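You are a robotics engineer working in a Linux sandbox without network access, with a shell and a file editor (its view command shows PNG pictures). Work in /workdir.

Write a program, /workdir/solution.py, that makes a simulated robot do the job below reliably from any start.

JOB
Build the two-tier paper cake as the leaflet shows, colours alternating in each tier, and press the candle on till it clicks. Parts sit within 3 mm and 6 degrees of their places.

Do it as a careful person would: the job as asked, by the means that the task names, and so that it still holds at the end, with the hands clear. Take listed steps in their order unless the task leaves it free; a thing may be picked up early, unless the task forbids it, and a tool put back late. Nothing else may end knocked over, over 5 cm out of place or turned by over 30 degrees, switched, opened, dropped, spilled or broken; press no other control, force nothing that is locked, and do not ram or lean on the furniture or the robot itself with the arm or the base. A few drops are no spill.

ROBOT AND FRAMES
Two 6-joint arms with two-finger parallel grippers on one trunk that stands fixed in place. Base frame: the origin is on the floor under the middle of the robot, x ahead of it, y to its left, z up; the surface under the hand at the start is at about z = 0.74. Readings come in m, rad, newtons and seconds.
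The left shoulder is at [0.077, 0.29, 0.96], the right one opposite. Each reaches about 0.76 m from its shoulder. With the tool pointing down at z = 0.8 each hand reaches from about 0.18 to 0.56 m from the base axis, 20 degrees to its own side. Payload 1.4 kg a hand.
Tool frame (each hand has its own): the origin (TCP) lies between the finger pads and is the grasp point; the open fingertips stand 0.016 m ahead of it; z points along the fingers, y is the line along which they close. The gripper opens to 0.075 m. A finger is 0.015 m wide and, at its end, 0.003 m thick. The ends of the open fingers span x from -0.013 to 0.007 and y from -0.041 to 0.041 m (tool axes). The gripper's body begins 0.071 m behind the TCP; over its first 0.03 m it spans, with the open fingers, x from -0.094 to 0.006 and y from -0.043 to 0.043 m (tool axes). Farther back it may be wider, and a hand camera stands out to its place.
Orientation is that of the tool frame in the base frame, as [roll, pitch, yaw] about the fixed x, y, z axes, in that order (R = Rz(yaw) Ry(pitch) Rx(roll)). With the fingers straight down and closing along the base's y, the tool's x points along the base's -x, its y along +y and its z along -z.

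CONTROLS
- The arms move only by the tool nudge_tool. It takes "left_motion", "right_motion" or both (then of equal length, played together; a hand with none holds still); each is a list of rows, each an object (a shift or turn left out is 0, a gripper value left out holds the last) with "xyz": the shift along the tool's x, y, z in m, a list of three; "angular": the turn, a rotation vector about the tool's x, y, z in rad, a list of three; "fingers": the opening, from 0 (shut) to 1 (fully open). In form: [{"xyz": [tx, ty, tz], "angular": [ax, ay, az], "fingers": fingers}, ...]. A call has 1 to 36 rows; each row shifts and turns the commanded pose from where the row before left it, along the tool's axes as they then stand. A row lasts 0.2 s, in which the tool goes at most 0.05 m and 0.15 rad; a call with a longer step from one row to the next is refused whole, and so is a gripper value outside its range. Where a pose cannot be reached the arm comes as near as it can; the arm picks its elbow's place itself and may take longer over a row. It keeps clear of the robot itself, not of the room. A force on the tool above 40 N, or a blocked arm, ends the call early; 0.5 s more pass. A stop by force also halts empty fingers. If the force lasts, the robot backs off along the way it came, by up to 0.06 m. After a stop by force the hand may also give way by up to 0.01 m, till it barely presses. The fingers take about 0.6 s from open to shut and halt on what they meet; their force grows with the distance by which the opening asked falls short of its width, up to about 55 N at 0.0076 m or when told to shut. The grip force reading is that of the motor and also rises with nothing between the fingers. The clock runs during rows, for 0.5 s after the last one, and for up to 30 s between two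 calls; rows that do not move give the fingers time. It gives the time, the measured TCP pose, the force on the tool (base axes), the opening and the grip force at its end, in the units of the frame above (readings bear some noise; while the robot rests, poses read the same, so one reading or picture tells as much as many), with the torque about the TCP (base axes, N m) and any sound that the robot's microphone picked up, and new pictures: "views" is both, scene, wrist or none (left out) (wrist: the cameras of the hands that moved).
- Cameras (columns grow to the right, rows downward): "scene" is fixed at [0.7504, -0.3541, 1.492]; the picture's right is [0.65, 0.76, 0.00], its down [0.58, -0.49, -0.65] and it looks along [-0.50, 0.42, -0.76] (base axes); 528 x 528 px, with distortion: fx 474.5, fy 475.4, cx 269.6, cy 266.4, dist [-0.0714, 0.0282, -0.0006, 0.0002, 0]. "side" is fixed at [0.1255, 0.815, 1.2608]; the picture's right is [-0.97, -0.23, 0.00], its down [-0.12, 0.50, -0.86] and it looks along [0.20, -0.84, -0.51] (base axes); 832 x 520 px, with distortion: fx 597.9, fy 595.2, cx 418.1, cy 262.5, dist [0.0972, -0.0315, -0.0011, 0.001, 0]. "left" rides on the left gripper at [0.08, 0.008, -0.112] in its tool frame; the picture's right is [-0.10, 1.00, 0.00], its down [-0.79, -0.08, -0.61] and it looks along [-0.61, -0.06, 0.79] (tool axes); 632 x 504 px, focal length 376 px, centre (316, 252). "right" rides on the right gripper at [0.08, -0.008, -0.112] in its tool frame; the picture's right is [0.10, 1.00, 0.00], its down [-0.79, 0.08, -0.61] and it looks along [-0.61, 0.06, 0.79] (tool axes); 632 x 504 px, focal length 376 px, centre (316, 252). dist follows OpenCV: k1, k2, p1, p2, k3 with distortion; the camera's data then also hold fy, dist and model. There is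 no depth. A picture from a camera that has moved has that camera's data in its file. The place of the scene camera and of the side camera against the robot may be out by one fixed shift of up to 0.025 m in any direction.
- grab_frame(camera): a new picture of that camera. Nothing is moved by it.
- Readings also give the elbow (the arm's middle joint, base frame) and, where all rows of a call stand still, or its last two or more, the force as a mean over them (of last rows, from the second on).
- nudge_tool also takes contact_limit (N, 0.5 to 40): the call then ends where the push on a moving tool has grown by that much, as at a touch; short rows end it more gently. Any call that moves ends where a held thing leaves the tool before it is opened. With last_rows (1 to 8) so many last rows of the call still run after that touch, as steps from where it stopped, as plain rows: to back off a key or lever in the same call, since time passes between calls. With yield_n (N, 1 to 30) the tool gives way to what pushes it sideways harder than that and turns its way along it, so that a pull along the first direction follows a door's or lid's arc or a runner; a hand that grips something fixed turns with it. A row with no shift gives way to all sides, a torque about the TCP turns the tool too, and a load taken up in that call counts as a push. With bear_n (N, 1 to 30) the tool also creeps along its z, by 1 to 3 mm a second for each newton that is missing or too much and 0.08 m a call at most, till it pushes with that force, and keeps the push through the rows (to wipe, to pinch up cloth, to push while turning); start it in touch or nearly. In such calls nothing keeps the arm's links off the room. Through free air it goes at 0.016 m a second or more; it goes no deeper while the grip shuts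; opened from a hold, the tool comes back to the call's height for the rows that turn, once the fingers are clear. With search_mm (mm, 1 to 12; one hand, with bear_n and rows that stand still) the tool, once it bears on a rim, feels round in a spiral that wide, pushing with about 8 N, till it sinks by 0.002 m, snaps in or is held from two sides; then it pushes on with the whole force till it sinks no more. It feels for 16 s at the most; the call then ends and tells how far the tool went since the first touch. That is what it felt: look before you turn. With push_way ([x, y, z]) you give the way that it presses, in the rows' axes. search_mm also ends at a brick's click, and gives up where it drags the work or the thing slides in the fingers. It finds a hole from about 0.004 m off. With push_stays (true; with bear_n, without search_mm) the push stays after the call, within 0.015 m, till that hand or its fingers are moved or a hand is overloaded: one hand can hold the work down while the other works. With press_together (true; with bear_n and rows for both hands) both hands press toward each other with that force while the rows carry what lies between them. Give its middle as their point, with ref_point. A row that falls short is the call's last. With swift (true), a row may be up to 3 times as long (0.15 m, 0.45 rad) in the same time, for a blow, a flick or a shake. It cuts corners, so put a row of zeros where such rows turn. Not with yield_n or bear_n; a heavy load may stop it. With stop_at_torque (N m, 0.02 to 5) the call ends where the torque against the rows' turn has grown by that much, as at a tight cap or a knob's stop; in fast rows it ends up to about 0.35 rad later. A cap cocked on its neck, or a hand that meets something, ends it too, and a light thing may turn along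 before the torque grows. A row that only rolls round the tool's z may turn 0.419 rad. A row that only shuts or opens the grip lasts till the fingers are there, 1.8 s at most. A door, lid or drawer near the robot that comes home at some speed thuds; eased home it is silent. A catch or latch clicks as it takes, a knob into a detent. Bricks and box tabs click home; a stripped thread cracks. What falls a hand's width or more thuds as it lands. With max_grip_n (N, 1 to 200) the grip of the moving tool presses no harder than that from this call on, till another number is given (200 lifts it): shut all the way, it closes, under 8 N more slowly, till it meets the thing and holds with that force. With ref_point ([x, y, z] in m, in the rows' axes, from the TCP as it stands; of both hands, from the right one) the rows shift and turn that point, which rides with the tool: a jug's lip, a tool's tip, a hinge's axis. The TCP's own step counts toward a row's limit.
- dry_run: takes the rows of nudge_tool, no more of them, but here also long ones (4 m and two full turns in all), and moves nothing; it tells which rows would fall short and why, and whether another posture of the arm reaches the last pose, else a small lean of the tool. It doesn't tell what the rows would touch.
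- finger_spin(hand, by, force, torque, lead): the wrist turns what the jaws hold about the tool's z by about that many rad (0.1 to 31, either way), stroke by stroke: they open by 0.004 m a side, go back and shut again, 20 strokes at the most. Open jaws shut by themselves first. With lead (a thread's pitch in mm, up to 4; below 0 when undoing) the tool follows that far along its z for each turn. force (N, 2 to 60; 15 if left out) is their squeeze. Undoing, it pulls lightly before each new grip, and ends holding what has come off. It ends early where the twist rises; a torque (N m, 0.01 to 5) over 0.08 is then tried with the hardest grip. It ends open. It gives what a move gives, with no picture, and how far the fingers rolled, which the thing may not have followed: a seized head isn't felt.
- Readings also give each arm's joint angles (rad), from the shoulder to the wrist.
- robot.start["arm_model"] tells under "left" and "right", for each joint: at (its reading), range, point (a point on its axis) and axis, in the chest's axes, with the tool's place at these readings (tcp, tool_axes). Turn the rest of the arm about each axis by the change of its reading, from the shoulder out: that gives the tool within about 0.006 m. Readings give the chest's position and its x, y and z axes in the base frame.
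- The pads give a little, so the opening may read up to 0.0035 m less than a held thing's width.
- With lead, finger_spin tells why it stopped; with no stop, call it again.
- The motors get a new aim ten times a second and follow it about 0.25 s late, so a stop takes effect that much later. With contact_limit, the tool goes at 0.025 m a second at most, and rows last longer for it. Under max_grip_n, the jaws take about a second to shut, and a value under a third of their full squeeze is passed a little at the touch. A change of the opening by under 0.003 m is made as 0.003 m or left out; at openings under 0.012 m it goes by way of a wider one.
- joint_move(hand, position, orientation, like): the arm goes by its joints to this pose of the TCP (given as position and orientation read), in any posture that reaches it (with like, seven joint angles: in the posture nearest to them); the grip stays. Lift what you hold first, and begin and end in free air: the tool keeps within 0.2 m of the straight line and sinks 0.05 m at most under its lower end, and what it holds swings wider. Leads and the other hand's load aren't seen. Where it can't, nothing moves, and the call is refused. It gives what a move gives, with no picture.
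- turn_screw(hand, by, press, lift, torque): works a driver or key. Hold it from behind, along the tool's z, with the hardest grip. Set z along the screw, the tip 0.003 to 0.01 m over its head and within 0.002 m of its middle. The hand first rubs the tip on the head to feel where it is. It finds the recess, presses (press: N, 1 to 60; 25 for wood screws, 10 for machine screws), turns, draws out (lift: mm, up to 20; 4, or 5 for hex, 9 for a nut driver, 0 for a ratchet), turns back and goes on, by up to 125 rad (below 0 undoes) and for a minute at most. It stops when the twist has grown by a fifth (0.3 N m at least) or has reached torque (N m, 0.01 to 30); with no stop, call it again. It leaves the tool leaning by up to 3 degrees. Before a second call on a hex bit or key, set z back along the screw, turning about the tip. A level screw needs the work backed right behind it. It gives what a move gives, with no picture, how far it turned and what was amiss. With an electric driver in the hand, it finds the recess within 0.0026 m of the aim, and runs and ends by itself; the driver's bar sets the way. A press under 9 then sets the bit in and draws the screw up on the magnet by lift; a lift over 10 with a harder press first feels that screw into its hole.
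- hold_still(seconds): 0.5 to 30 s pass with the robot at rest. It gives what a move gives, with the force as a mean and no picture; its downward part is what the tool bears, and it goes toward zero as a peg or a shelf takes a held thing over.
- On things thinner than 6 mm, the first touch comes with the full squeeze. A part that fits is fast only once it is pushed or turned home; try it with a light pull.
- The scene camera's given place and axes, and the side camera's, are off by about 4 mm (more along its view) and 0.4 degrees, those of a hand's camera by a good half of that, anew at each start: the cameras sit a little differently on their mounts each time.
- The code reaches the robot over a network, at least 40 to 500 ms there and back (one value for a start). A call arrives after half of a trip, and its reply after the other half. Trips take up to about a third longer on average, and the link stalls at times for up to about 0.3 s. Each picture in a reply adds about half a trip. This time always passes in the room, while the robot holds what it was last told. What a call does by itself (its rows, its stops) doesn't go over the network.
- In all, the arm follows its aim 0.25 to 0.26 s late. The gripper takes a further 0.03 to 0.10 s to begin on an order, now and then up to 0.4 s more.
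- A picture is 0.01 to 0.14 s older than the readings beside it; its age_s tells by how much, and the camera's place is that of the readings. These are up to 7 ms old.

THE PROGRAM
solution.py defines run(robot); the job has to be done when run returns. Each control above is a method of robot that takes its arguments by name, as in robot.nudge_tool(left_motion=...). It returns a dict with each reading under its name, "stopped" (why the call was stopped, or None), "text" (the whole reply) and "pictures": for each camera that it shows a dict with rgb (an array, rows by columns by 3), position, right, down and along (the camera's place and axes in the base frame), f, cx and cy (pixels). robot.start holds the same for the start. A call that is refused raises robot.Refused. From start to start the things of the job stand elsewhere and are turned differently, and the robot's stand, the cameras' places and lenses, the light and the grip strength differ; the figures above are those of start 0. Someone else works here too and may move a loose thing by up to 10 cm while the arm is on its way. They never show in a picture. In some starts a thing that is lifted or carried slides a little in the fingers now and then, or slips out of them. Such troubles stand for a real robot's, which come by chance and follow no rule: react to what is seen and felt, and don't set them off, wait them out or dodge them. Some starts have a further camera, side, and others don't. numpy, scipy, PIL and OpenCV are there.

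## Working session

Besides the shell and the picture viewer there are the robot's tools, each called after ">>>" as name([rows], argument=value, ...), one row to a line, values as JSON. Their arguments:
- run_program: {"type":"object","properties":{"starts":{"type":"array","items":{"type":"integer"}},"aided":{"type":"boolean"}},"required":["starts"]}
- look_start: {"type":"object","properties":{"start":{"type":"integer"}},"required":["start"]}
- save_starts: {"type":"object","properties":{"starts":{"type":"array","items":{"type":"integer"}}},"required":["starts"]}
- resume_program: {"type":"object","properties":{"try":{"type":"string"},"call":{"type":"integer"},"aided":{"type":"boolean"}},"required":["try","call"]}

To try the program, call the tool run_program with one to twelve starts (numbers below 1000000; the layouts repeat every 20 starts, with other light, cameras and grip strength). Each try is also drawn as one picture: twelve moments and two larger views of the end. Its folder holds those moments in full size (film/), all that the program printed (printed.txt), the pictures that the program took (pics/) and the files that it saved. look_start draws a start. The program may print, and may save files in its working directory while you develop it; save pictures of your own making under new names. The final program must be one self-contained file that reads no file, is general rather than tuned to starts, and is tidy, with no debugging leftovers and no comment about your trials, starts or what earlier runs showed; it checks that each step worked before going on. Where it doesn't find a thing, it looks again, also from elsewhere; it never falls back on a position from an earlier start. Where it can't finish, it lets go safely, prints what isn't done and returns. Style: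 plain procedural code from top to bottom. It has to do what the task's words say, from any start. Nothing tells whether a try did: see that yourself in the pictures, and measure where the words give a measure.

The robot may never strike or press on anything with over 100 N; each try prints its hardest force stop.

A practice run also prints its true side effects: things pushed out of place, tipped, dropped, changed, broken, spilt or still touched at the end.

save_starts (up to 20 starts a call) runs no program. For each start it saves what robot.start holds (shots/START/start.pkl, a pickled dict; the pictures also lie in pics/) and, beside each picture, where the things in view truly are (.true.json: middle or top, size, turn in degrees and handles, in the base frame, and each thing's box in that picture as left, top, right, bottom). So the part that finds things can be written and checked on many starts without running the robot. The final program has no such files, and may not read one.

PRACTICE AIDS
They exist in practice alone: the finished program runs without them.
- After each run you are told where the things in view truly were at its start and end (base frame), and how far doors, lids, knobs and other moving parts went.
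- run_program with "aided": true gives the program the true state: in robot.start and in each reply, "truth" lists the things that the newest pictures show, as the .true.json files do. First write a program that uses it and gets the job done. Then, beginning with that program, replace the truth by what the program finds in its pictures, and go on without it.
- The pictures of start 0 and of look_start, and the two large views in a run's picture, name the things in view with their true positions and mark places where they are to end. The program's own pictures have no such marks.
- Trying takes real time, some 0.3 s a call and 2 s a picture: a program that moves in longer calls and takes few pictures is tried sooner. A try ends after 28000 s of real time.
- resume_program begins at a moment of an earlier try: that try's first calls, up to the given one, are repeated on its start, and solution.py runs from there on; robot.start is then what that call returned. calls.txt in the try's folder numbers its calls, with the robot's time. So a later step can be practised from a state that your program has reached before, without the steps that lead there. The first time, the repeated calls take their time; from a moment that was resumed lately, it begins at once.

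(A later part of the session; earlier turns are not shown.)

```bash
cd /workdir && cat src/p4*.py
```

```text
# ---------------------------------------------------------------- the filter

SIZE = 2 * ARM_SIZE + 6 * len(KIT)
FIT_SLACK = np.diag(np.r_[[0.15] * 3, [0.003] * 3] ** 2)
GOOD_MATCH, FAIR_MATCH = 0.58, 0.5


def start_filter(start):
    state.update(reply=start, spread=np.zeros((SIZE, SIZE)), parts=[], tray=np.zeros((0, 2), np.float32))
    for hand in HANDS:
        arm = state[hand] = load_arm(start, hand)
        arm["last_look"] = joints_now(hand)
        pose, twists = true_tool(arm, arm["last_look"])
        rows = (inv(adjoint(pose)) @ twists)[:3]
        state["spread"][arm["columns"], arm["columns"]] = np.linalg.solve(
            np.eye(ARM_SIZE) + np.diag(ERROR_SPREAD ** 2) @ rows.T @ rows / 10 ** 2, np.diag(ERROR_SPREAD ** 2))
    for index, kind in enumerate(KIT):
        first = 2 * ARM_SIZE + 6 * index
        state["parts"].append({"kind": kind, "pose": None, "hand": None, "doubt": True, "fell": False, "match": None,
                               "shown": 0, "seat": None, "seatings": 0, "failed": dict.fromkeys(HANDS, 0.0),
                               "columns": slice(first, first + 6)})


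def known_parts():
    return [part for part in state["parts"] if part["pose"] is not None]


def pose_of(part):
    return tool_now(part["hand"]) @ part["pose"] if part["hand"] else part["pose"]


def middle_of(part):
    return carried(pose_of(part), MODELS[part["kind"]]["middle"])


def centre_of(part):
    return part["pose"] @ frame(MODELS[part["kind"]]["middle"])


def loosen(parts, pivot, spreads):
    """Allow that parts have moved as one, by about these shifts along and turns about the axes of pivot."""
    link = np.zeros((SIZE, 6))
    for part in parts:
        link[part["columns"]] = adjoint(inv(centre_of(part)) @ pivot) * spreads
        link[part["columns"]][5] *= not MODELS[part["kind"]]["round"]
    state["spread"] += link @ link.T


def loosen_level(parts, shift, turn, upward=0.0, tip=0.0):
    loosen(parts, centre_of(parts[0]), (shift, shift, upward, tip, tip, turn))


def put(part, pose):
    """Set the pose of a part afresh."""
    part["pose"] = pose
    state["spread"][part["columns"]] = state["spread"][:, part["columns"]] = 0
    loosen_level([part], 0.1, 0.002, 0.15, 0.002)


def pads_of(part):
    """A frame between the pads, with y along their line of closing and z along the held part's upright."""
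    up = part["pose"][:3, 2]
    return frame((0.5, 0, 9), (0, np.arctan2(up[0], up[2]), 0))


def forget_play(hand):
    """What the arm model misses holds only near the posture in which it was seen."""
    arm, joints = state[hand], joints_now(hand)
    keep = 0.95 * np.exp(-norm(joints - arm["last_look"]) / 0.7)
    columns = np.arange(SIZE)[arm["columns"]][PLAY]
    arm["last_look"] = joints
    arm["errors"][PLAY] *= keep
    state["spread"][columns] *= keep
    state["spread"][:, columns] *= keep
    state["spread"][columns, columns] += (1 - keep ** 2) * ERROR_SPREAD[PLAY] ** 2


def snapshot():
    return (state["spread"].copy(), [state[hand]["errors"].copy() for hand in HANDS],
            [part["pose"] for part in state["parts"]])


def restore(saved):
    state["spread"] = saved[0].copy()
    for hand, errors in zip(HANDS, saved[1]):
        state[hand]["errors"] = errors.copy()
    for part, pose in zip(state["parts"], saved[2]):
        part["pose"] = pose


def advance(step):
    for hand in HANDS:
        state[hand]["errors"] += step[state[hand]["columns"]]
    for part in known_parts():
        middle = MODELS[part["kind"]]["middle"]
        shift, turn = step[part["columns"]].reshape(2, 3)
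        part["pose"] = part["pose"] @ frame(middle + shift, turn) @ frame(-middle)


def filter_step(terms, taken):
    """The step that best meets the terms, after the step already taken, and the new spread."""
    weight, pull = np.zeros((SIZE, SIZE)), np.zeros(SIZE)
    for link, rows, misses, weights in terms:
        local = (rows.T * weights) @ rows
        slack = link.T @ inv(np.eye(6) + local @ FIT_SLACK)
        weight += slack @ local @ link
        pull += slack @ ((rows.T * weights) @ misses)
    spread = np.linalg.solve(np.eye(SIZE) + state["spread"] @ weight, state["spread"])
    spread = (spread + spread.T) / 2
    return spread @ (pull + weight @ taken) - taken, spread


# ---------------------------------------------------------------- seeing

def make_view(hand, picture):
    arm, rgb = state[hand], picture["rgb"].astype(np.float32)
    logs = np.log(cv2.GaussianBlur(rgb, (0, 0), 0.8) + 4)
    tint = np.dstack([logs[..., 0] - logs[..., 1], logs[..., 2] - logs[..., 1], logs[..., 1]])
    teal = (tint[..., 0] < -0.1) & (abs(tint[..., 1] + 0.02) < 0.22) & (tint[..., 2] > 4.2)
    arm["teal"] += teal.sum() * np.r_[np.median(tint[teal], 0), 1] if teal.any() else 0
    view = {"hand": hand, "tint": tint - (arm["teal"][:3] / arm["teal"][3]).astype(np.float32), "maps": {},
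            "lab": cv2.GaussianBlur(cv2.cvtColor(rgb / 255, cv2.COLOR_RGB2Lab), (0, 0), 0.8),
            "f": picture["f"], "centre": np.array([picture["cx"], picture["cy"]]) - 0.5,
            "size": np.array(rgb.shape[1::-1]), "joints": joints_now(hand), "gap": gap_now(hand)}
    aim(view)
    return view


def solids_of(part):
    return [(pose_of(part), solid) for solid in MODELS[part["kind"]]["solids"]]


def aim(view):
    """Bring the camera of a view, and all that can hide things in it, up to the filter."""
    arm = state[view["hand"]]
    view["tool"], view["twists"] = true_tool(arm, view["joints"])
    view["camera"] = view["tool"] @ arm["mount"] @ frame(*arm["errors"][MOUNT].reshape(2, 3))
    view["near"] = [(view["tool"], solid + (0, 0, 0, 2.5)) for solid in gripper_solids(view["gap"])]
    view["far"] = [(np.eye(4), np.array([(1, 0, 0, SLAB[0]), (0, 0, 1, SLAB[1]), (0, 0, -1, -830)]))]
    for part in known_parts():
        if part["seat"] is not None or not part["doubt"]:
            view["near" if part["hand"] else "far"] += solids_of(part)


def project(view, points):
    local = (points - view["camera"][:3, 3]) @ view["camera"][:3, :3]
    return local[..., :2] / np.maximum(local[..., 2:], 1) * view["f"] + view["centre"]


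def passage(points, eye, pose, planes):
    """The shares of the way from points to the eye at which it enters and leaves a solid."""
    normals = planes[:, :3] @ pose[:3, :3].T
    start = (points - pose[:3, 3]) @ normals.T - planes[:, 3]
    change = normals @ (eye - pose[:3, 3]) - planes[:, 3] - start + 1e-9
    return np.where(change < 0, -start / change, 0).max(1), np.where(change > 0, -start / change, 1).min(1)


def in_sight(view, points, solids):
    """The indices of the points that lie in the picture with no solid before them."""
    eye, pixels = view["camera"][:3, 3], project(view, points)
    seen = np.flatnonzero(((pixels > 4) & (pixels < view["size"] - 5)).all(1))
    points = points + 2 * (eye - points) / norm(eye - points, axis=1)[:, None]
    for solid in solids:
        enter, leave = passage(points[seen], eye, *solid)
        seen = seen[enter >= leave]
    return seen


def far_points(view, step):
    """A point far out on the ray of every so many pixels."""
    pixels = np.dstack(np.meshgrid(*(np.arange(step // 2, size, step) for size in view["size"])))
    return carried(view["camera"], 400 * np.dstack([(pixels - view["centre"]) / view["f"], np.ones(pixels.shape[:2])]))


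def likeness(tint, colours):
    table = COLOUR_TABLE[colours]
    return np.exp(-0.5 * np.square((tint - table[..., :3]) / table[..., 3:]).sum(-1))


def link_of(view, part):
    """How the filter's state moves a part against the camera, in the axes of the part."""
    columns, link = state[view["hand"]]["columns"], np.zeros((6, SIZE))
    link[:, columns][:, MOUNT] = -adjoint(view["camera"])
    if not part["hand"]:
        link[:, columns] -= view["twists"]
    centre = pose_of(part) @ frame(MODELS[part["kind"]]["middle"])
    link = inv(adjoint(centre)) @ link
    if "columns" in part:
        link[:, part["columns"]] = np.eye(6)
    return link, centre


def pixel_rows(view, centre, points, normals):
    """How far points move along normals in the picture as their part moves."""
    local = (points - view["camera"][:3, 3]) @ view["camera"][:3, :3]
    slope = np.c_[normals, -(normals * local[:, :2]).sum(1) / local[:, 2]] * view["f"] / local[:, 2:]
    slope = slope @ view["camera"][:3, :3].T @ centre[:3, :3]
    return np.c_[slope, np.cross(carried(inv(centre), points), slope)]


def outline(view, part):
    """The visible outline of a part: points, pixels, outward normals in the picture and colours."""
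    model, pose, eye = MODELS[part["kind"]], pose_of(part), view["camera"][:3, 3]
    edges = [model["edges"]]
    for x, radius, low, high, count, colour in model["posts"]:
        ray = (carried(inv(pose), eye) - (x, 0, 0)) * (1, 1, 0)
        for side in (-1, 1):
            out = rotation(side * np.arccos(min(radius / norm(ray), 1)) * UP) @ ray / norm(ray)
            edges.append(line(radius * out + (x, 0, low), radius * out + (x, 0, high), count, -out, NONE, colour))
    edges = np.vstack(edges)
    points = carried(pose, edges[:, :3])
    along, inward, facing = (edges[:, i:i + 3] @ pose[:3, :3].T for i in (3, 6, 9))
    rays = (eye - points) / norm(eye - points, axis=1)[:, None]
    keep = (abs((along * rays).sum(1)) < 0.95) & (~facing.any(1) | ((facing * rays).sum(1) > 0.15))
    keep = np.flatnonzero(keep)
    if "columns" in part:
        keep = keep[in_sight(view, points[keep], view["near"] + view["far"] + int(part["doubt"]) * solids_of(part))]
    else:
        keep = keep[in_sight(view, points[keep], [])]
    points, along, inward = points[keep], along[keep], inward[keep]
    pixels = project(view, points)
    normals = (project(view, points + 0.1 * along) - pixels)[:, ::-1] * (1, -1)
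    normals /= norm(normals, axis=1)[:, None]
    normals[((project(view, points + 0.01 * inward) - pixels) * normals).sum(1) > 0] *= -1
    return points, pixels, normals, edges[keep, 12].astype(int)


def edges_near(view, pixels, normals, colours, reach):
    """Steps in the picture along each normal: their offsets, and how well each fits the colour."""
    steps, along = np.arange(-reach - 2, reach + 3), normals[:, ::-1] * (1, -1)
    lab = tint = 0
    for aside in (-1.5, 0, 1.5):
        xy = ((pixels + aside * along)[:, None] + steps[:, None] * normals[:, None]).astype(np.float32)
        lab = lab + cv2.remap(view["lab"], xy, None, cv2.INTER_LINEAR, borderMode=cv2.BORDER_REPLICATE) / 3
        tint = tint + cv2.remap(view["tint"], xy, None, cv2.INTER_LINEAR, borderMode=cv2.BORDER_REPLICATE) / 3
    slope = norm(lab[:, 2:] - lab[:, :-2], axis=2)
    before, here, after = slope[:, :-2], slope[:, 1:-1], slope[:, 2:]
    peak = (here > before) & (here >= after)
    offsets = steps[2:-2] + peak * 0.5 * (before - after) / np.minimum(before - 2 * here + after, -1e-6)
    inside = np.sqrt(likeness(tint[:, :-4], colours[:, None])) * np.where(colours == COLOUR["any"], 0.5, 1)[:, None]
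    return offsets, peak * here ** 2 / (here ** 2 + 16) * (0.05 + 0.95 * inside)


def fit_outlines(view, parts):
    """Fit the filter to the edges in the view, and note in each part how well it matches."""
    taken, spread = np.zeros(SIZE), state["spread"]
    for shrinks in ((1, 0.7), (0.5, 0.35), (0.2, 0)):
        samples = []
        for part in parts:
            points, pixels, normals, colours = outline(view, part)
            part["match"], part["shown"] = None, np.count_nonzero(colours)
            if part["shown"] >= 14:
                link, centre = link_of(view, part)
                rows = pixel_rows(view, centre, points, normals)
                blur = np.clip(np.sqrt(((rows @ link @ state["spread"]) * (rows @ link)).sum(1)), 2, 7)
                reach = int(3 + 2.2 * shrinks[0] * blur.max())
                samples.append((part, link, rows, colours, blur, *edges_near(view, pixels, normals, colours, reach)))
        step = np.zeros(SIZE)
        for shrink in np.repeat(shrinks, 2):
            terms = []
            for part, link, rows, colours, blur, offsets, strengths in samples:
                width = np.maximum(shrink * blur, 1)
                odds = strengths * np.exp(-0.5 * ((offsets - (rows @ (link @ step))[:, None]) / width[:, None]) ** 2)
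                total = odds.sum(1)
                found = total / (total + 0.15)
                part["match"] = found[colours > 0].mean()
                terms.append((link, rows, (odds * offsets).sum(1) / (total + 1e-9), found / width ** 2))
            step, spread = filter_step(terms, taken)
        advance(step)
        taken += step
        aim(view)
    state["spread"] = spread


def open_pixels(view):
    """Where the picture is not covered by the hand or what it holds."""
    if "open" not in view:
        points = far_points(view, 4)
        mask = np.zeros(points.shape[:2], np.float32)
        mask.flat[in_sight(view, points.reshape(-1, 3), view["near"])] = 1
        view["open"] = cv2.resize(mask, tuple(view["size"]), interpolation=cv2.INTER_NEAREST)
    return view["open"]


def colour_scores(view, faces, places, turn):
    """How well the face samples show their colours when turned and set at each of the places."""
    pixels = project(view, places[:, None] + faces[:, :3] @ rotation(turn * UP).T)
    pixels = np.clip(np.rint(pixels), 0, view["size"] - 1).astype(int)
    index = pixels[..., 1] * view["size"][0] + pixels[..., 0]
    shown, scores = open_pixels(view).ravel()[index], np.ones(len(places))
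    colours = np.unique(faces[:, 3]).astype(int)
    for colour in colours:
        if abs(colour) not in view["maps"]:
            view["maps"][abs(colour)] = np.sqrt(likeness(view["tint"], abs(colour))).ravel()
        group = faces[:, 3] == colour
        hits, count = (view["maps"][abs(colour)][index[:, group]] * shown[:, group]).sum(1), shown[:, group].sum(1)
        if colour > 0:
            scores *= (hits / np.maximum(count, 0.6 * group.sum())) ** (1 / (colours > 0).sum())
        else:
            scores *= 1 - 0.7 * hits / np.maximum(count, 1)
    return scores


def colour_search(view, faces, pivot, radius, turn, count=1):
    """The best level moves, within a radius and a turn about pivot, of face samples: (score, move)."""
    faces = faces - np.r_[pivot, 0]
    step = np.clip(radius / 4, 2, 6)
    line_of_steps = np.arange(-(radius // step), radius // step + 1) * step
    places = pivot + np.array(np.meshgrid(line_of_steps, line_of_steps, 0)).reshape(3, -1).T
    places = places[(abs(project(view, places) - view["centre"]) < view["size"] / 2 + 60).all(1)]
    turns = np.arange(-(turn // (step / 18)), turn // (step / 18) + 1) * step / 18
    scores = np.array([colour_scores(view, faces, places, angle) for angle in turns])
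    around = np.array(np.meshgrid((-1, 0, 1), (-1, 0, 1), 0)).reshape(3, -1).T
    moves = []
    while len(moves) < count and scores.size and scores.max() > 0.2:
        row, column = np.unravel_index(scores.argmax(), scores.shape)
        place, angle = places[column], turns[row]
        scores[:, norm(places - place, axis=1) < 22] = 0
        for fine in (step / 2, step / 3, step / 5):
            angles = angle + (np.array([-1, 0, 1]) * fine / 18 if turn else np.zeros(1))
            local = np.array([colour_scores(view, faces, place + fine * around, a) for a in angles])
            row, column = np.unravel_index(local.argmax(), local.shape)
            place, angle = place + fine * around[column], angles[row]
        moves.append((local.max(), frame(place, angle * UP) @ frame(-pivot)))
    return moves


def faces_of(kind, pose):
    faces = MODELS[kind]["faces"]
    return np.c_[carried(pose, faces[:, :3]), faces[:, 3]]


def unsure_of(view, part):
    link = link_of(view, part)[0]
    return np.sqrt(((link @ state["spread"]) * link).sum(1))


def mistakable(view, part):
    """Whether the camera's place against a wedge is so unsure that a like one could be taken for it."""
    return not MODELS[part["kind"]]["round"] and unsure_of(view, part)[:2].max() > 12


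def align(view, part):
    """Find a part by its colours where the filter is too unsure to go by edges."""
    (link, centre), unsure = link_of(view, part), unsure_of(view, part)
    faces = faces_of(part["kind"], part["pose"])
    seen = faces[in_sight(view, faces[:, :3], view["near"] + view["far"])]
    if unsure[:2].max() < 1.5 or len(seen) < 0.6 * len(faces):
        return
    turn = 0 if MODELS[part["kind"]]["round"] else 3 * unsure[5] + 0.1
    for score, move in colour_search(view, faces, centre[:3, 3], 3 * unsure[:2].max() + 4, turn):
        if score > 0.45:
            points = seen[:, :3].repeat(2, 0)
            normals = np.tile(np.eye(2), (len(seen), 1))
            misses = ((project(view, carried(move, points)) - project(view, points)) * normals).sum(1)
            rows = pixel_rows(view, centre, points, normals)
            weights = np.full(len(rows), 0.5 / np.square(rows[:, :2]).sum())
            step, state["spread"] = filter_step([(link, rows, misses, weights)], np.zeros(SIZE))
            advance(step)
            aim(view)


def beside_ray(view, point, other):
    """How far another point lies from the ray through a point."""
    eye = view["camera"][:3, 3]
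    return norm(np.cross(point - eye, other - eye)) / norm(point - eye)


def guesses(view, kind, pose, fallen):
    """Poses that look alike from the camera, each with how it may rise and tip, and a handicap."""
    model, found = MODELS[kind], []
    pivot, grip = frame(model["middle"] + (4, 0, 0)), frame(model["middle"] * (1, 1, 2))
    for turn in (0, -2.1, 2.1) if kind in SMALL else (0,):
        level = pose @ pivot @ frame(NONE, turn * UP) @ inv(pivot)
        ray = (view["camera"] - level @ grip)[:3, 3]
        found.append((level, (6, 0.08) if "stub" in model else (), 0))
        found += [(shifted(level, rise * ray / ray[2]) @ grip @ frame(NONE, tip) @ inv(grip), (8, 0.1), 0.06)
                  for rise in fallen * [8, 30, 55, 80] for tip in np.vstack([NONE, 0.25 * spokes(4)])]
    faces, solids = model["faces"][model["faces"][:, 3] > 0, :3], view["near"] + view["far"]
    return [guess for guess in found if len(in_sight(view, carried(guess[0], faces), solids)) > 0.7 * len(faces)]


def discover(view, kind):
    """Give what shows of this kind, and is not yet explained, to the parts that are in doubt."""
    model, camera = MODELS[kind], view["camera"]
    family = [part for part in state["parts"] if part["kind"] == kind]
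    ahead = camera[:3, :3] @ (0, -0.3, 1)
    rest = frame(camera[:3, 3] + ahead * (TRAY_HEIGHT - camera[2, 3]) / ahead[2])
    pivot, radius = carried(rest, model["middle"]), 1.1 * (camera[2, 3] - TRAY_HEIGHT)
    for score, move in colour_search(view, faces_of(kind, rest), pivot, radius, 0 if model["round"] else np.pi,
                                     len(family) + 2):
        place, fallen = carried(move, pivot), any(part["fell"] for part in family)
        doubted = [part for part in family if part["doubt"] and part["seat"] is None and not part["hand"]]
        explained = any(beside_ray(view, place, middle_of(part))
                        < (20 if part["match"] else 30 + 3 * unsure_of(view, part)[:2].max())
                        for part in family if not part["doubt"])
        if score < (0.25 if fallen else 0.4) or explained or not doubted:
            continue
        part = min(doubted, key=lambda other: 150 if other["pose"] is None else norm(middle_of(other) - place))
        saved = snapshot()
        best = (0.64, saved, None, 0)
        for pose, freedom, handicap in guesses(view, kind, move @ rest, fallen):
            restore(saved)
            put(part, pose)
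            loosen_level([part], 3, 0.1, *freedom)
            aim(view)
            fit_outlines(view, [part])
            if part["shown"] >= 30 and part["match"] - handicap > best[0]:
                best = (part["match"] - handicap, snapshot(), part["match"], handicap)
        restore(best[1])
        part.update(match=best[2], doubt=best[2] is None, fell=part["fell"] or best[3] > 0)
        aim(view)


def note_tray(view):
    """Widen the known floor of the tray by the largest teal patch in the view."""
    teal = (likeness(view["tint"][::4, ::4], COLOUR["teal"]) > 0.3).astype(np.uint8)
    count, labels, stats, _ = cv2.connectedComponentsWithStats(cv2.erode(teal, np.ones((3, 3))))
    if count > 1 and stats[1:, 4].max() > 400 and any(part["match"] for part in known_parts() if not part["hand"]):
        pixels = 4 * np.argwhere(labels == 1 + stats[1:, 4].argmax())[:, ::-1]
        rays = np.c_[(pixels - view["centre"]) / view["f"], np.ones(len(pixels))] @ view["camera"][:3, :3].T
        rays = rays[rays[:, 2] < -0.6]
        eye = view["camera"][:3, 3]
        points = np.vstack([state["tray"], (eye + rays * (TRAY_HEIGHT - eye[2]) / rays[:, 2:])[:, :2]])
        state["tray"] = cv2.convexHull(points.astype(np.float32))[:, 0] if len(points) else state["tray"]


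def mean_match(parts):
    seen = [part for part in parts if part["match"] is not None]
    return np.average([part["match"] for part in seen], weights=[part["shown"] for part in seen]) if seen else 0


def best_fit(view, parts, trials, bar):
    """Try moves of parts, each with its spreads and a handicap, and keep the one that matches best above bar."""
    saved = snapshot()
    best = (bar, saved, [part["match"] for part in parts])
    for pivot, move, spreads, handicap in trials:
        for part in parts:
            part["pose"] = pivot @ move @ inv(pivot) @ part["pose"]
        loosen(parts, pivot, spreads)
        aim(view)
        if spreads[0] > 2:
            for part in parts:
                align(view, part)
        fit_outlines(view, parts)
        if mean_match(parts) - handicap > best[0]:
            best = (mean_match(parts) - handicap, snapshot(), [part["match"] for part in parts])
        restore(saved)
    restore(best[1])
    for part, match in zip(parts, best[2]):
        part["match"] = match
    aim(view)


def slopes_at(view, points):
    """The steps of colour in the picture at these points, each scaled to one at the most."""
    if "slopes" not in view:
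        slopes = np.dstack([cv2.Sobel(view["lab"], cv2.CV_32F, *way) for way in ((1, 0), (0, 1))])
        view["slopes"] = slopes / np.sqrt(np.square(slopes).sum(2, keepdims=True) + 15 ** 2)
    pixels = project(view, points).astype(np.float32)
    return np.dstack([cv2.remap(half, pixels, None, cv2.INTER_LINEAR) for half in np.dsplit(view["slopes"], 2)])


def clear_of_others(view, points):
    return in_sight(view, points, view["near"] + [(pose, planes + (0, 0, 0, 1.2)) for pose, planes in view["far"]])


def remember_looks(view, part):
    """Keep the points of a held part at which the picture shows the clearest steps."""
    eye, points = view["camera"][:3, 3], far_points(view, 2).reshape(-1, 3)
    ways = [passage(points, eye, *solid) for solid in solids_of(part)]
    shares = np.max([leave * (enter < leave) for enter, leave in ways], 0)
    points = (points + shares[:, None] * (eye - points))[shares > 0]
    points = points[clear_of_others(view, points)]
    slopes = slopes_at(view, points[None])[0]
    clearest = np.argsort(-norm(slopes, axis=1))[:600]
    part["looks"] = carried(inv(pose_of(part)), points[clearest]), slopes[clearest]


def slide_of(view, part):
    """How a held part has slid and swung between the pads, going by its remembered looks."""
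    (points, slopes), pads = part["looks"], pads_of(part)
    points, units = carried(inv(pads) @ part["pose"], points), np.array([1, 1, 1, 0.03, 0.03, 0.03])

    def scores(moves):
        places = np.array([carried(view["tool"] @ pads @ frame(*(move * units).reshape(2, 3)), points) for move in moves])
        return (slopes_at(view, places) * slopes).sum(2).mean(1) - 0.015 * np.sqrt(norm(moves, axis=1))

    model = MODELS[part["kind"]]
    sinks = np.arange(-5, min(model["bulk"][:, 2].max() - model["grip"][2] - 2, 22), 0.7)
    grid = np.array([(0, 0, -sink, 0, swing, 0) for sink in sinks for swing in range(-14, 15)])
    steps, found = np.vstack([np.zeros(6), np.eye(6)[[0, 2, 4, 5]], -np.eye(6)[[0, 2, 4, 5]]]), []
    for move in (np.zeros(6), *grid[np.argsort(-scores(grid))[:4]]):
        for size in np.repeat((0.8, 0.4, 0.2), 4):
            move = move + size * steps[scores(move + size * steps).argmax()]
        found.append(move)
    return found[scores(np.array(found)).argmax()] * units


def follow_held(view, part):
    """Fit a part that has just been gripped. From then on, see whether it moves in the fingers."""
    if part["looks"] is None:
        fit_outlines(view, [part])
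        remember_looks(view, part)
    else:
        pads = pads_of(part)
        part["pose"] = pads @ frame(*slide_of(view, part).reshape(2, 3)) @ inv(pads) @ part["pose"]
        aim(view)


def follow_nudged(view, parts):
    """Fit parts that no longer match where they were."""
    pivot, still = centre_of(parts[0]), np.eye(4)
    trials = [(pivot, still, (1.5, 1.5, 0, 0, 0, 0.04), 0), (pivot, still, (10, 10, 0, 0, 0, 0.2), 0.04)]
    if len(parts) == 1:
        trials.append((pivot, still, (3, 3, 4, 0.06, 0.06, 0.06), 0.1))
    best_fit(view, parts, trials, max(mean_match(parts) + 0.06, GOOD_MATCH))


def study(hand, picture):
    """Take in a new picture from a hand's camera."""
    forget_play(hand)
    view = make_view(hand, picture)
    fingers = [{"kind": kind, "hand": hand, "pose": frame((0, side * view["gap"] / 2, 0))}
               for kind, side in (("finger+", 1), ("finger-", -1))]
    for part in state["parts"]:
        part["match"] = None
    standing = [part for part in known_parts() if not part["hand"]]
    for part in sorted(standing, key=lambda other: unsure_of(view, other)[:2].max()):
        if not part["doubt"] and not mistakable(view, part):
            align(view, part)
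    parts = standing = [part for part in standing if not mistakable(view, part)]
    saved = snapshot()
    for _ in range(4):
        fit_outlines(view, fingers + parts)
        poor = [part for part in parts if part["match"] is not None and part["match"] < FAIR_MATCH]
        if not poor:
            break
        limit = (min(part["match"] for part in poor) + FAIR_MATCH) / 2
        parts = [part for part in parts if part["match"] is None or part["match"] > limit]
        restore(saved)
        aim(view)
    for part in standing:
        group = cake() if part["kind"] == "drum" else [part]
        threaded = MODELS[part["kind"]]["round"] and part["seat"] is not None
        if not threaded and sum(member["shown"] for member in group if member["match"] is not None) >= 30:
            if mean_match(group) < GOOD_MATCH and not part["doubt"]:
                follow_nudged(view, group)
            part["doubt"] = bool(mean_match(group) < (GOOD_MATCH if part["doubt"] else FAIR_MATCH - 0.05))
    for kind in dict.fromkeys(part["kind"] for part in state["parts"] if part["doubt"] and part["seat"] is None):
        if not seated() if kind == "drum" else state["linked"]:
            discover(view, kind)
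    note_tray(view)
    return view
```

```bash
cd /workdir && cat src/p5*.py src/p6*.py
```

```text
# ---------------------------------------------------------------- moving

POINTING_DOWN = np.diag([-1.0, 1.0, -1.0])
PARKED = {"left": (250, 440, 960), "right": (250, -360, 960)}
FULL_GAP = 75.0
SLAB = np.array([145.0, 880.0])


def tool_pose(place, yaw=0.0, lean=0.0):
    """The fingers point down, leaning away from the camera's side."""
    return frame(place, rotation(yaw * UP) @ rotation((0, -lean, 0)) @ POINTING_DOWN)


def within_range(hand, joints):
    limits = state[hand]["range"]
    return np.clip(joints, limits[:, 0] + 0.04, limits[:, 1] - 0.04)


def anchor(hand):
    """Give the arm a known aim at the place where it stands."""
    arm, robot = state[hand], state["robot"]
    arm["command"] = chain(arm, within_range(hand, joints_now(hand)) + arm["lead"])[0]
    try:
        state["reply"] = robot.joint_move(
            hand=hand, position=(arm["command"][:3, 3] / 1000).tolist(),
            orientation=Rotation.from_matrix(arm["command"][:3, :3]).as_euler("xyz").tolist())
    except robot.Refused:
        arm["command"] = read_pose(state["reply"], hand)


def rows_to(command, goal, reach=48.0, swing=0.145):
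    """Rows of nudge_tool that lead from one aim to another."""
    step = inv(command) @ goal
    count = int(max(norm(step[:3, 3]) / reach, norm(rotation_vector(step)) / swing)) + 1
    poses = [between(command, goal, i / count) for i in range(count + 1)]
    steps = [inv(a) @ b for a, b in zip(poses, poses[1:])]
    return [{"xyz": (step[:3, 3] / 1000).tolist(), "angular": rotation_vector(step).tolist()} for step in steps]


def drive(hand, aims, gap=None, **options):
    """Play joint aims, a row for each. False if the call was cut short; an error if the held part is gone."""
    arm, rows, held = state[hand], [], held_by(hand)
    for joints in aims:
        goal = chain(arm, joints)[0]
        rows += rows_to(arm["command"], goal)
        arm["command"] = goal
    if gap is not None:
        rows[0]["fingers"] = min(gap / FULL_GAP, 1.0)
    for first in range(0, len(rows), 36):
        reply = state["reply"] = state["robot"].nudge_tool(**{hand + "_motion": rows[first:first + 36]}, **options)
        state["clicked"] |= "snap" in reply["text"] or "click" in reply["text"]
        short = reply["stopped"] or "out of reach" in reply["text"]
        if short:
            anchor(hand)
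        if held and gap_now(hand) < 0.6 * MODELS[held["kind"]]["width"]:
            raise RuntimeError(f"the {held['kind']} part slipped out of the fingers")
        if short:
            return False
    return True


def follow(hand, path, gap=None, free=True):
    """Lead the joints along a path, each aimed ahead by its friction, which moves in free air refine."""
    arm, aims, last = state[hand], [], joints_now(hand)
    for joints in path:
        way, last = np.clip((joints - last) / 0.001, -1, 1), joints
        aims.append(joints + arm["lead"] + friction_at(arm, joints) * way)
    done = drive(hand, aims + 2 * aims[-1:] + [last + arm["lead"]], gap)
    if done and free:
        lag = np.clip(last - joints_now(hand), -0.012, 0.012) * (abs(way) == 1)
        arm["lead"] = np.clip(arm["lead"] + 0.25 * lag, LEAD - 0.6 * FRICTION, LEAD + 0.6 * FRICTION)
        arm["friction"] = np.clip(arm["friction"] + 0.15 * lag * way, 0.6 * FRICTION, 1.4 * FRICTION)
    return done


def straight_path(hand, start, goal, step):
    count = int(max(norm(goal[:3, 3] - start[:3, 3]) / step, norm(rotation_vector(inv(start) @ goal)) / 0.08)) + 1
    return [within_range(hand, joints_for(state[hand], between(start, goal, (i + 1) / count))[0]) for i in range(count)]


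def glide(hand, goal, step=8.0, gap=None, free=True):
    return follow(hand, straight_path(hand, tool_now(hand), goal, step), gap, free)


def settle(hand, goal, point=NONE, level=0.6, upward=1.2):
    """Push the joints through their friction until a point of the tool is where goal has it."""
    arm, push = state[hand], np.zeros(6)
    for _ in range(7):
        joints = joints_now(hand)
        tool, twists = true_tool(arm, joints)
        miss = carried(goal, point) - carried(tool, point)
        turn = rotation_vector(goal @ inv(tool))
        error = within_range(hand, joints_for(arm, goal)[0]) - joints
        if abs(miss[2]) < upward and norm(turn) < 0.014 and norm(miss[:2]) < 2.5:
            if norm(miss[:2]) < level:
                return True
            slopes = (twists[:3] - skew(carried(tool, point)) @ twists[3:])[:2, 3:5]
            error = np.r_[0, 0, 0, np.linalg.solve(slopes.T @ slopes + 900 * np.eye(2), slopes.T @ miss[:2]), 0]
        error[abs(error) < 0.001] = 0
        again = push * error > 0
        push = np.where(again, push + np.sign(error) * np.maximum(abs(error), 0.15 * FRICTION),
                        0.7 * friction_at(arm, joints) * np.sign(error))
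        push = np.clip(push, -2.2 * FRICTION, 2.2 * FRICTION)
        rest = joints + arm["lead"] + error
        if not drive(hand, 3 * [rest + push] + [rest]):
            break
    return False


def press(hand, goal, point, forces):
    """Aim for goal and beyond, so that the soft joints push a point of the tool straight down with each force."""
    arm = state[hand]
    joints = within_range(hand, joints_for(arm, goal)[0])
    twists = true_tool(arm, joints)[1][:, :6]
    lifts = twists[2] - skew(carried(goal, point))[2] @ twists[3:]
    return drive(hand, [joints + arm["lead"] - lifts * force / STIFFNESS for force in forces])


def look(hand):
    return study(hand, state["robot"].grab_frame(camera=hand)["pictures"][hand])


def look_holding(hand):
    follow_held(look(hand), held_by(hand))


def set_fingers(hand, gap, **options):
    return drive(hand, 6 * [model_joints(state[hand], state[hand]["command"])[0]], gap, **options)


def held_by(hand):
    return next((part for part in state["parts"] if part["hand"] == hand), None)


def obstacles(hand, skip=None):
    """Upright cylinders round all that is in the way of a hand: x, y, top and radius."""
    rows = [(0, 0, TRAY_HEIGHT - 6, 2000)] + [(*state[side]["points"][0, :2], 1020, 48) for side in HANDS]
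    rows += [(*PARKED[side][:2], 1020, 90) for side in HANDS if hand not in (side, None)]
    for part in known_parts():
        if part is not skip and not part["hand"]:
            for x, radius, top in MODELS[part["kind"]]["bulk"]:
                rows.append((*carried(part["pose"], (x, 0, top)), radius))
    return np.array(rows)


def clearance(points, cylinders):
    """How far points stay from the cylinders and from the robot's own slab."""
    aside = norm(points[:, None, :2] - cylinders[:, :2], axis=2) - cylinders[:, 3]
    return min(np.maximum(aside, points[:, None, 2] - cylinders[:, 2]).min(), (points[:, ::2] - SLAB).max(1).min())


def passes(hand, path):
    """Ask the robot whether its arm would stay clear of its own body along a path of joints."""
    arm, rows, command, last = state[hand], [], state[hand]["command"], joints_now(hand)
    for joints in path:
        for step in np.linspace(last, joints, int(abs(joints - last).max() / 0.8) + 2)[1:]:
            goal = chain(arm, step)[0]
            rows += rows_to(command, goal, 1000, 3)
            command = goal
        last = joints
    try:
        return "meet" not in state["robot"].dry_run(**{hand + "_motion": rows})["text"]
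    except state["robot"].Refused:
        return False


def route(hand, goal, points, bulge):
    """Joints that lead up, across and down to goal, as low as all that stands between allows."""
    arm, start, cylinders = state[hand], tool_now(hand), obstacles(hand)
    for height in max(start[2, 3], goal[2, 3]) + np.arange(0, 200, 10):
        tops = [shifted(pose, (bulge * (pose[0, 3] < 320), 0, height - pose[2, 3])) for pose in (start, goal)]
        a, b = (within_range(hand, joints_for(arm, pose)[0]) for pose in tops)
        count = int(max(norm(tops[0] - tops[1]) / 24, abs(b - a).max() / 0.085)) + 2
        across = [a + (b - a) * share for share in (1 - np.cos(np.linspace(0, np.pi, count + 1)[1:])) / 2]
        if all(clearance(carried(true_tool(arm, joints)[0], points), cylinders) > 16 for joints in across):
            break
    corners = [shifted(pose, (height - pose[2, 3]) * UP) for pose in (start, goal)]
    legs = [(start, corners[0]), (corners[0], tops[0]), (tops[1], corners[1]), (corners[1], goal)]
    paths = [straight_path(hand, *leg, 15) if norm(leg[0] - leg[1]) > 1 else [] for leg in legs]
    return paths[0] + paths[1] + across + paths[2] + paths[3]


def travel(hand, goal, gap=None):
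    """Go to goal over all obstacles, swinging wide where the robot's own body is in the way."""
    held, points = held_by(hand), gripper_points(gap or gap_now(hand))
    if held:
        points = np.vstack([points, carried(held["pose"], MODELS[held["kind"]]["edges"][::2, :3])])
    for bulge in (0, 40, 90):
        path = route(hand, goal, points, bulge)
        inner = [joints for joints in path[3:-2] if chain(state[hand], joints)[0][0, 3] < 320]
        if not inner or passes(hand, path[3:-2:len(path) // 20 + 1]):
            break
    return follow(hand, path, gap)


def park(hand):
    travel(hand, tool_pose(PARKED[hand]))


def use(hand):
    """Take the other hand out of the way."""
    if state["working"] not in (hand, None):
        park(state["working"])
    state["working"] = hand


# ---------------------------------------------------------------- choosing grasps

LEANS = DEGREE * np.array([-33, -26, -18, -9, 0, 9, 18, 26, 33, 39, 45])
SPINS = DEGREE * np.arange(0, 360, 15)
OPEN_BY = 16.0
# Balls round the hand, as the robot keeps them from its slab: place in the tool frame and radius.
HAND_BALLS = np.array([(0, 0, -25, 48), (-30, 0, -100, 85)])


def grasp_of(model, spin, lean):
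    """The tool in the frame of a part, its pads on the upright cylinder by which that is held."""
    turn = tool_pose(NONE, spin, lean)[:3, :3]
    pad, tips = turn @ (0.5, 0, 9), np.array([(6.8, 0, 15.8), (-5.8, 0, 15.8)]) @ turn[2]
    return frame(model["grip"] - (pad[0], pad[1], tips.min()), turn)


def hover_of(tool, rise):
    """The tool drawn back to where its camera sees what lies at the grasp."""
    return shifted(tool, np.r_[-min(rise, 50) * tool[:2, 2], rise])


def grasp_costs(hand, part, pose, rise):
    """For each lean and spin, how awkward it is to hold the part at pose and by rise above it."""
    arm, model = state[hand], MODELS[part["kind"]]
    costs = np.full((len(LEANS), len(SPINS)), np.inf)
    if norm((carried(pose, model["grip"]) - arm["points"][0])[:2]) > 700:
        return costs
    points, cylinders = gripper_points(model["width"] + OPEN_BY), obstacles(hand, part)
    cylinders = cylinders[norm(cylinders[:, :2] - pose[:2, 3], axis=1) - cylinders[:, 3] < 260]
    for row, column in np.ndindex(costs.shape):
        tool = pose @ grasp_of(model, SPINS[column], LEANS[row])
        high, short = joints_for(arm, shifted(tool, rise * UP))
        if short > 0 or high[2] < 0.56 or joint_room(arm, high) < 0.07:
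            continue
        low = joints_for(arm, tool)[0]
        room, clear = min(joint_room(arm, high), joint_room(arm, low)), clearance(carried(tool, points), cylinders)
        if room > 0.07 and clear > 4:
            balls = carried(tool, HAND_BALLS[:, :3])[:, ::2]
            from_slab = (norm(np.maximum(balls - SLAB, 0), axis=1) - HAND_BALLS[:, 3]).min()
            blind = carried(tool, arm["mount"][:3, 3])[0] < SLAB[0] + 10
            tight = np.maximum([1 - room / 0.35, 1 - (high[2] - 0.56) / 0.4, 2 - clear / 5,
                                1 - from_slab / 15, (low[2] - 2.35) / 0.2], 0)
            costs[row, column] = (LEANS[row] / 0.6) ** 2 + tight @ tight + 0.02 * abs(high[5]) + 0.4 * blind
    return costs


def turned(part, pose, steps):
    """The pose turned about the part's grip by so many spins."""
    grip = MODELS[part["kind"]]["grip"]
    return pose @ frame(grip, steps * SPINS[1] * UP) @ frame(-grip)


def best_way(hand, part, there, goal, here, seat=None):
    """The cheapest single grasp, given its costs there at the part and here at goal. A round part may turn."""
    turns = range(len(SPINS) if MODELS[part["kind"]]["round"] else 1)
    costs = np.array([there + np.roll(here, -steps, 1) for steps in turns])
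    steps, row, column = np.unravel_index(costs.argmin(), costs.shape)
    goal = turned(part, goal, steps)
    return {"cost": costs.min() + 0.3 * (hand != state["working"]), "hand": hand, "part": part, "seat": seat,
            "source": part["pose"], "goal": goal, "spin": SPINS[column], "lean": LEANS[row],
            "ends": [(part["pose"], there, row, column), (goal, here, row, (column + steps) % len(SPINS))]}


def cheapest(ways):
    return min(ways, key=lambda way: way["cost"])


def allowed(way):
    """Ask the robot about both ends of a carry that lie near it, and strike out a grasp that it refuses."""
    hand, grasp = way["hand"], grasp_of(MODELS[way["part"]["kind"]], way["spin"], way["lean"])
    for pose, costs, row, column in way["ends"]:
        tool = pose @ grasp
        if tool[0, 3] < 330:
            use(hand)
            poses = [shifted(start, (110 * (start[0, 3] < 330), 0, 60)) for start in (tool_now(hand), tool)]
            poses += [shifted(tool, shift) for shift in ((-4, 0, 70), (-6, 0, 35), (-6, 0, -4))]
            if not passes(hand, [within_range(hand, joints_for(state[hand], pose)[0]) for pose in poses]):
                costs[max(row - 1, 0):row + 2, (column + np.arange(-1, 2)) % len(SPINS)] += 0.3
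                costs[row, column] = np.inf
                return False
    return True


def free_spots(part):
    """A few places on the tray, handy for both arms, with room for the part whichever way it is turned."""
    model, cylinders, tray = MODELS[part["kind"]], obstacles(None, part)[1:], state["tray"]
    radius = norm(model["edges"][:, :2] - model["middle"][:2], axis=1).max()
    shoulders = np.array([state[hand]["points"][0, :2] for hand in HANDS])
    spots = [np.array([x, y, TRAY_HEIGHT]) for x in range(260, 660, 10) for y in range(-350, 480, 10)
             if cv2.pointPolygonTest(tray, (x, y), True) > radius + 2]
    chosen = []
    for spot in sorted(spots, key=lambda place: abs(norm(place[:2] - shoulders, axis=1) - 370).max()):
        if clearance(spot[None], cylinders) > radius + 6 and all(norm(spot - other) > 70 for other in chosen):
            chosen.append(spot)
    return chosen[:3]


def stopovers(part):
    """Poses in which the part could stand for a while, each with the costs of the grasps there."""
    model = MODELS[part["kind"]]
    rests = [frame(spot, (heading(part["pose"]) + spin) * UP) @ frame((-model["middle"][0], 0, model.get("stub", 0)))
             for spot in free_spots(part) for spin in SPINS[::24 if model["round"] else 3]]
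    return [(rest, {hand: grasp_costs(hand, part, rest, 50) for hand in HANDS}) for rest in rests]


def askew(part):
    """Whether a part may not stand level on the tray's floor: it has fallen, or it is off the tray."""
    return part["fell"] or cv2.pointPolygonTest(state["tray"], middle_of(part)[:2], True) < 0


def relay(part, there, rest, costs, goal, here):
    """The best way to set a part down at rest, counting what it costs to take it on from there."""
    way = cheapest(best_way(hand, part, there[hand], rest, costs[hand]) for hand in HANDS)
    onward = cheapest(best_way(hand, part, costs[hand], goal, here[hand]) for hand in HANDS)
    return {**way, "cost": way["cost"] + onward["cost"] + 2}


def plan(parts, seats):
    """The next carry of one of these like parts: to a seat or, if it needs a better grasp first, to a free spot."""
    kind, stops = parts[0]["kind"], {}
    model, goals = MODELS[kind], [seat_pose(kind, seat) for seat in seats]
    there = [{hand: grasp_costs(hand, part, part["pose"], 50) + part["failed"][hand] for hand in HANDS}
             for part in parts]
    here = [{hand: grasp_costs(hand, parts[0], goal @ frame((model["aside"] / 2, 0, 0)), model["rise"])
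             for hand in HANDS} for goal in goals]
    for _ in range(150):
        direct = [[cheapest(best_way(hand, part, costs[hand], goal, here[j][hand], seats[j]) for hand in HANDS)
                   for j, goal in enumerate(goals)] for part, costs in zip(parts, there)]
        table = np.array([[min(way["cost"], 12) for way in row] for row in direct])
        pairs = list(zip(*linear_sum_assignment(table)))
        ways = [{**direct[i][j], "cost": direct[i][j]["cost"] + 4 * askew(parts[i])} for i, j in pairs]
        if cheapest(ways)["cost"] > 3.5:
            for i, j in pairs:
                stops[i] = stops.get(i) or stopovers(parts[i])
                ways += [relay(parts[i], there[i], rest, costs, goals[j], here[j]) for rest, costs in stops[i]]
        way = cheapest(ways)
        if way["cost"] == np.inf:
            break
        if allowed(way):
            return way
    return None
```

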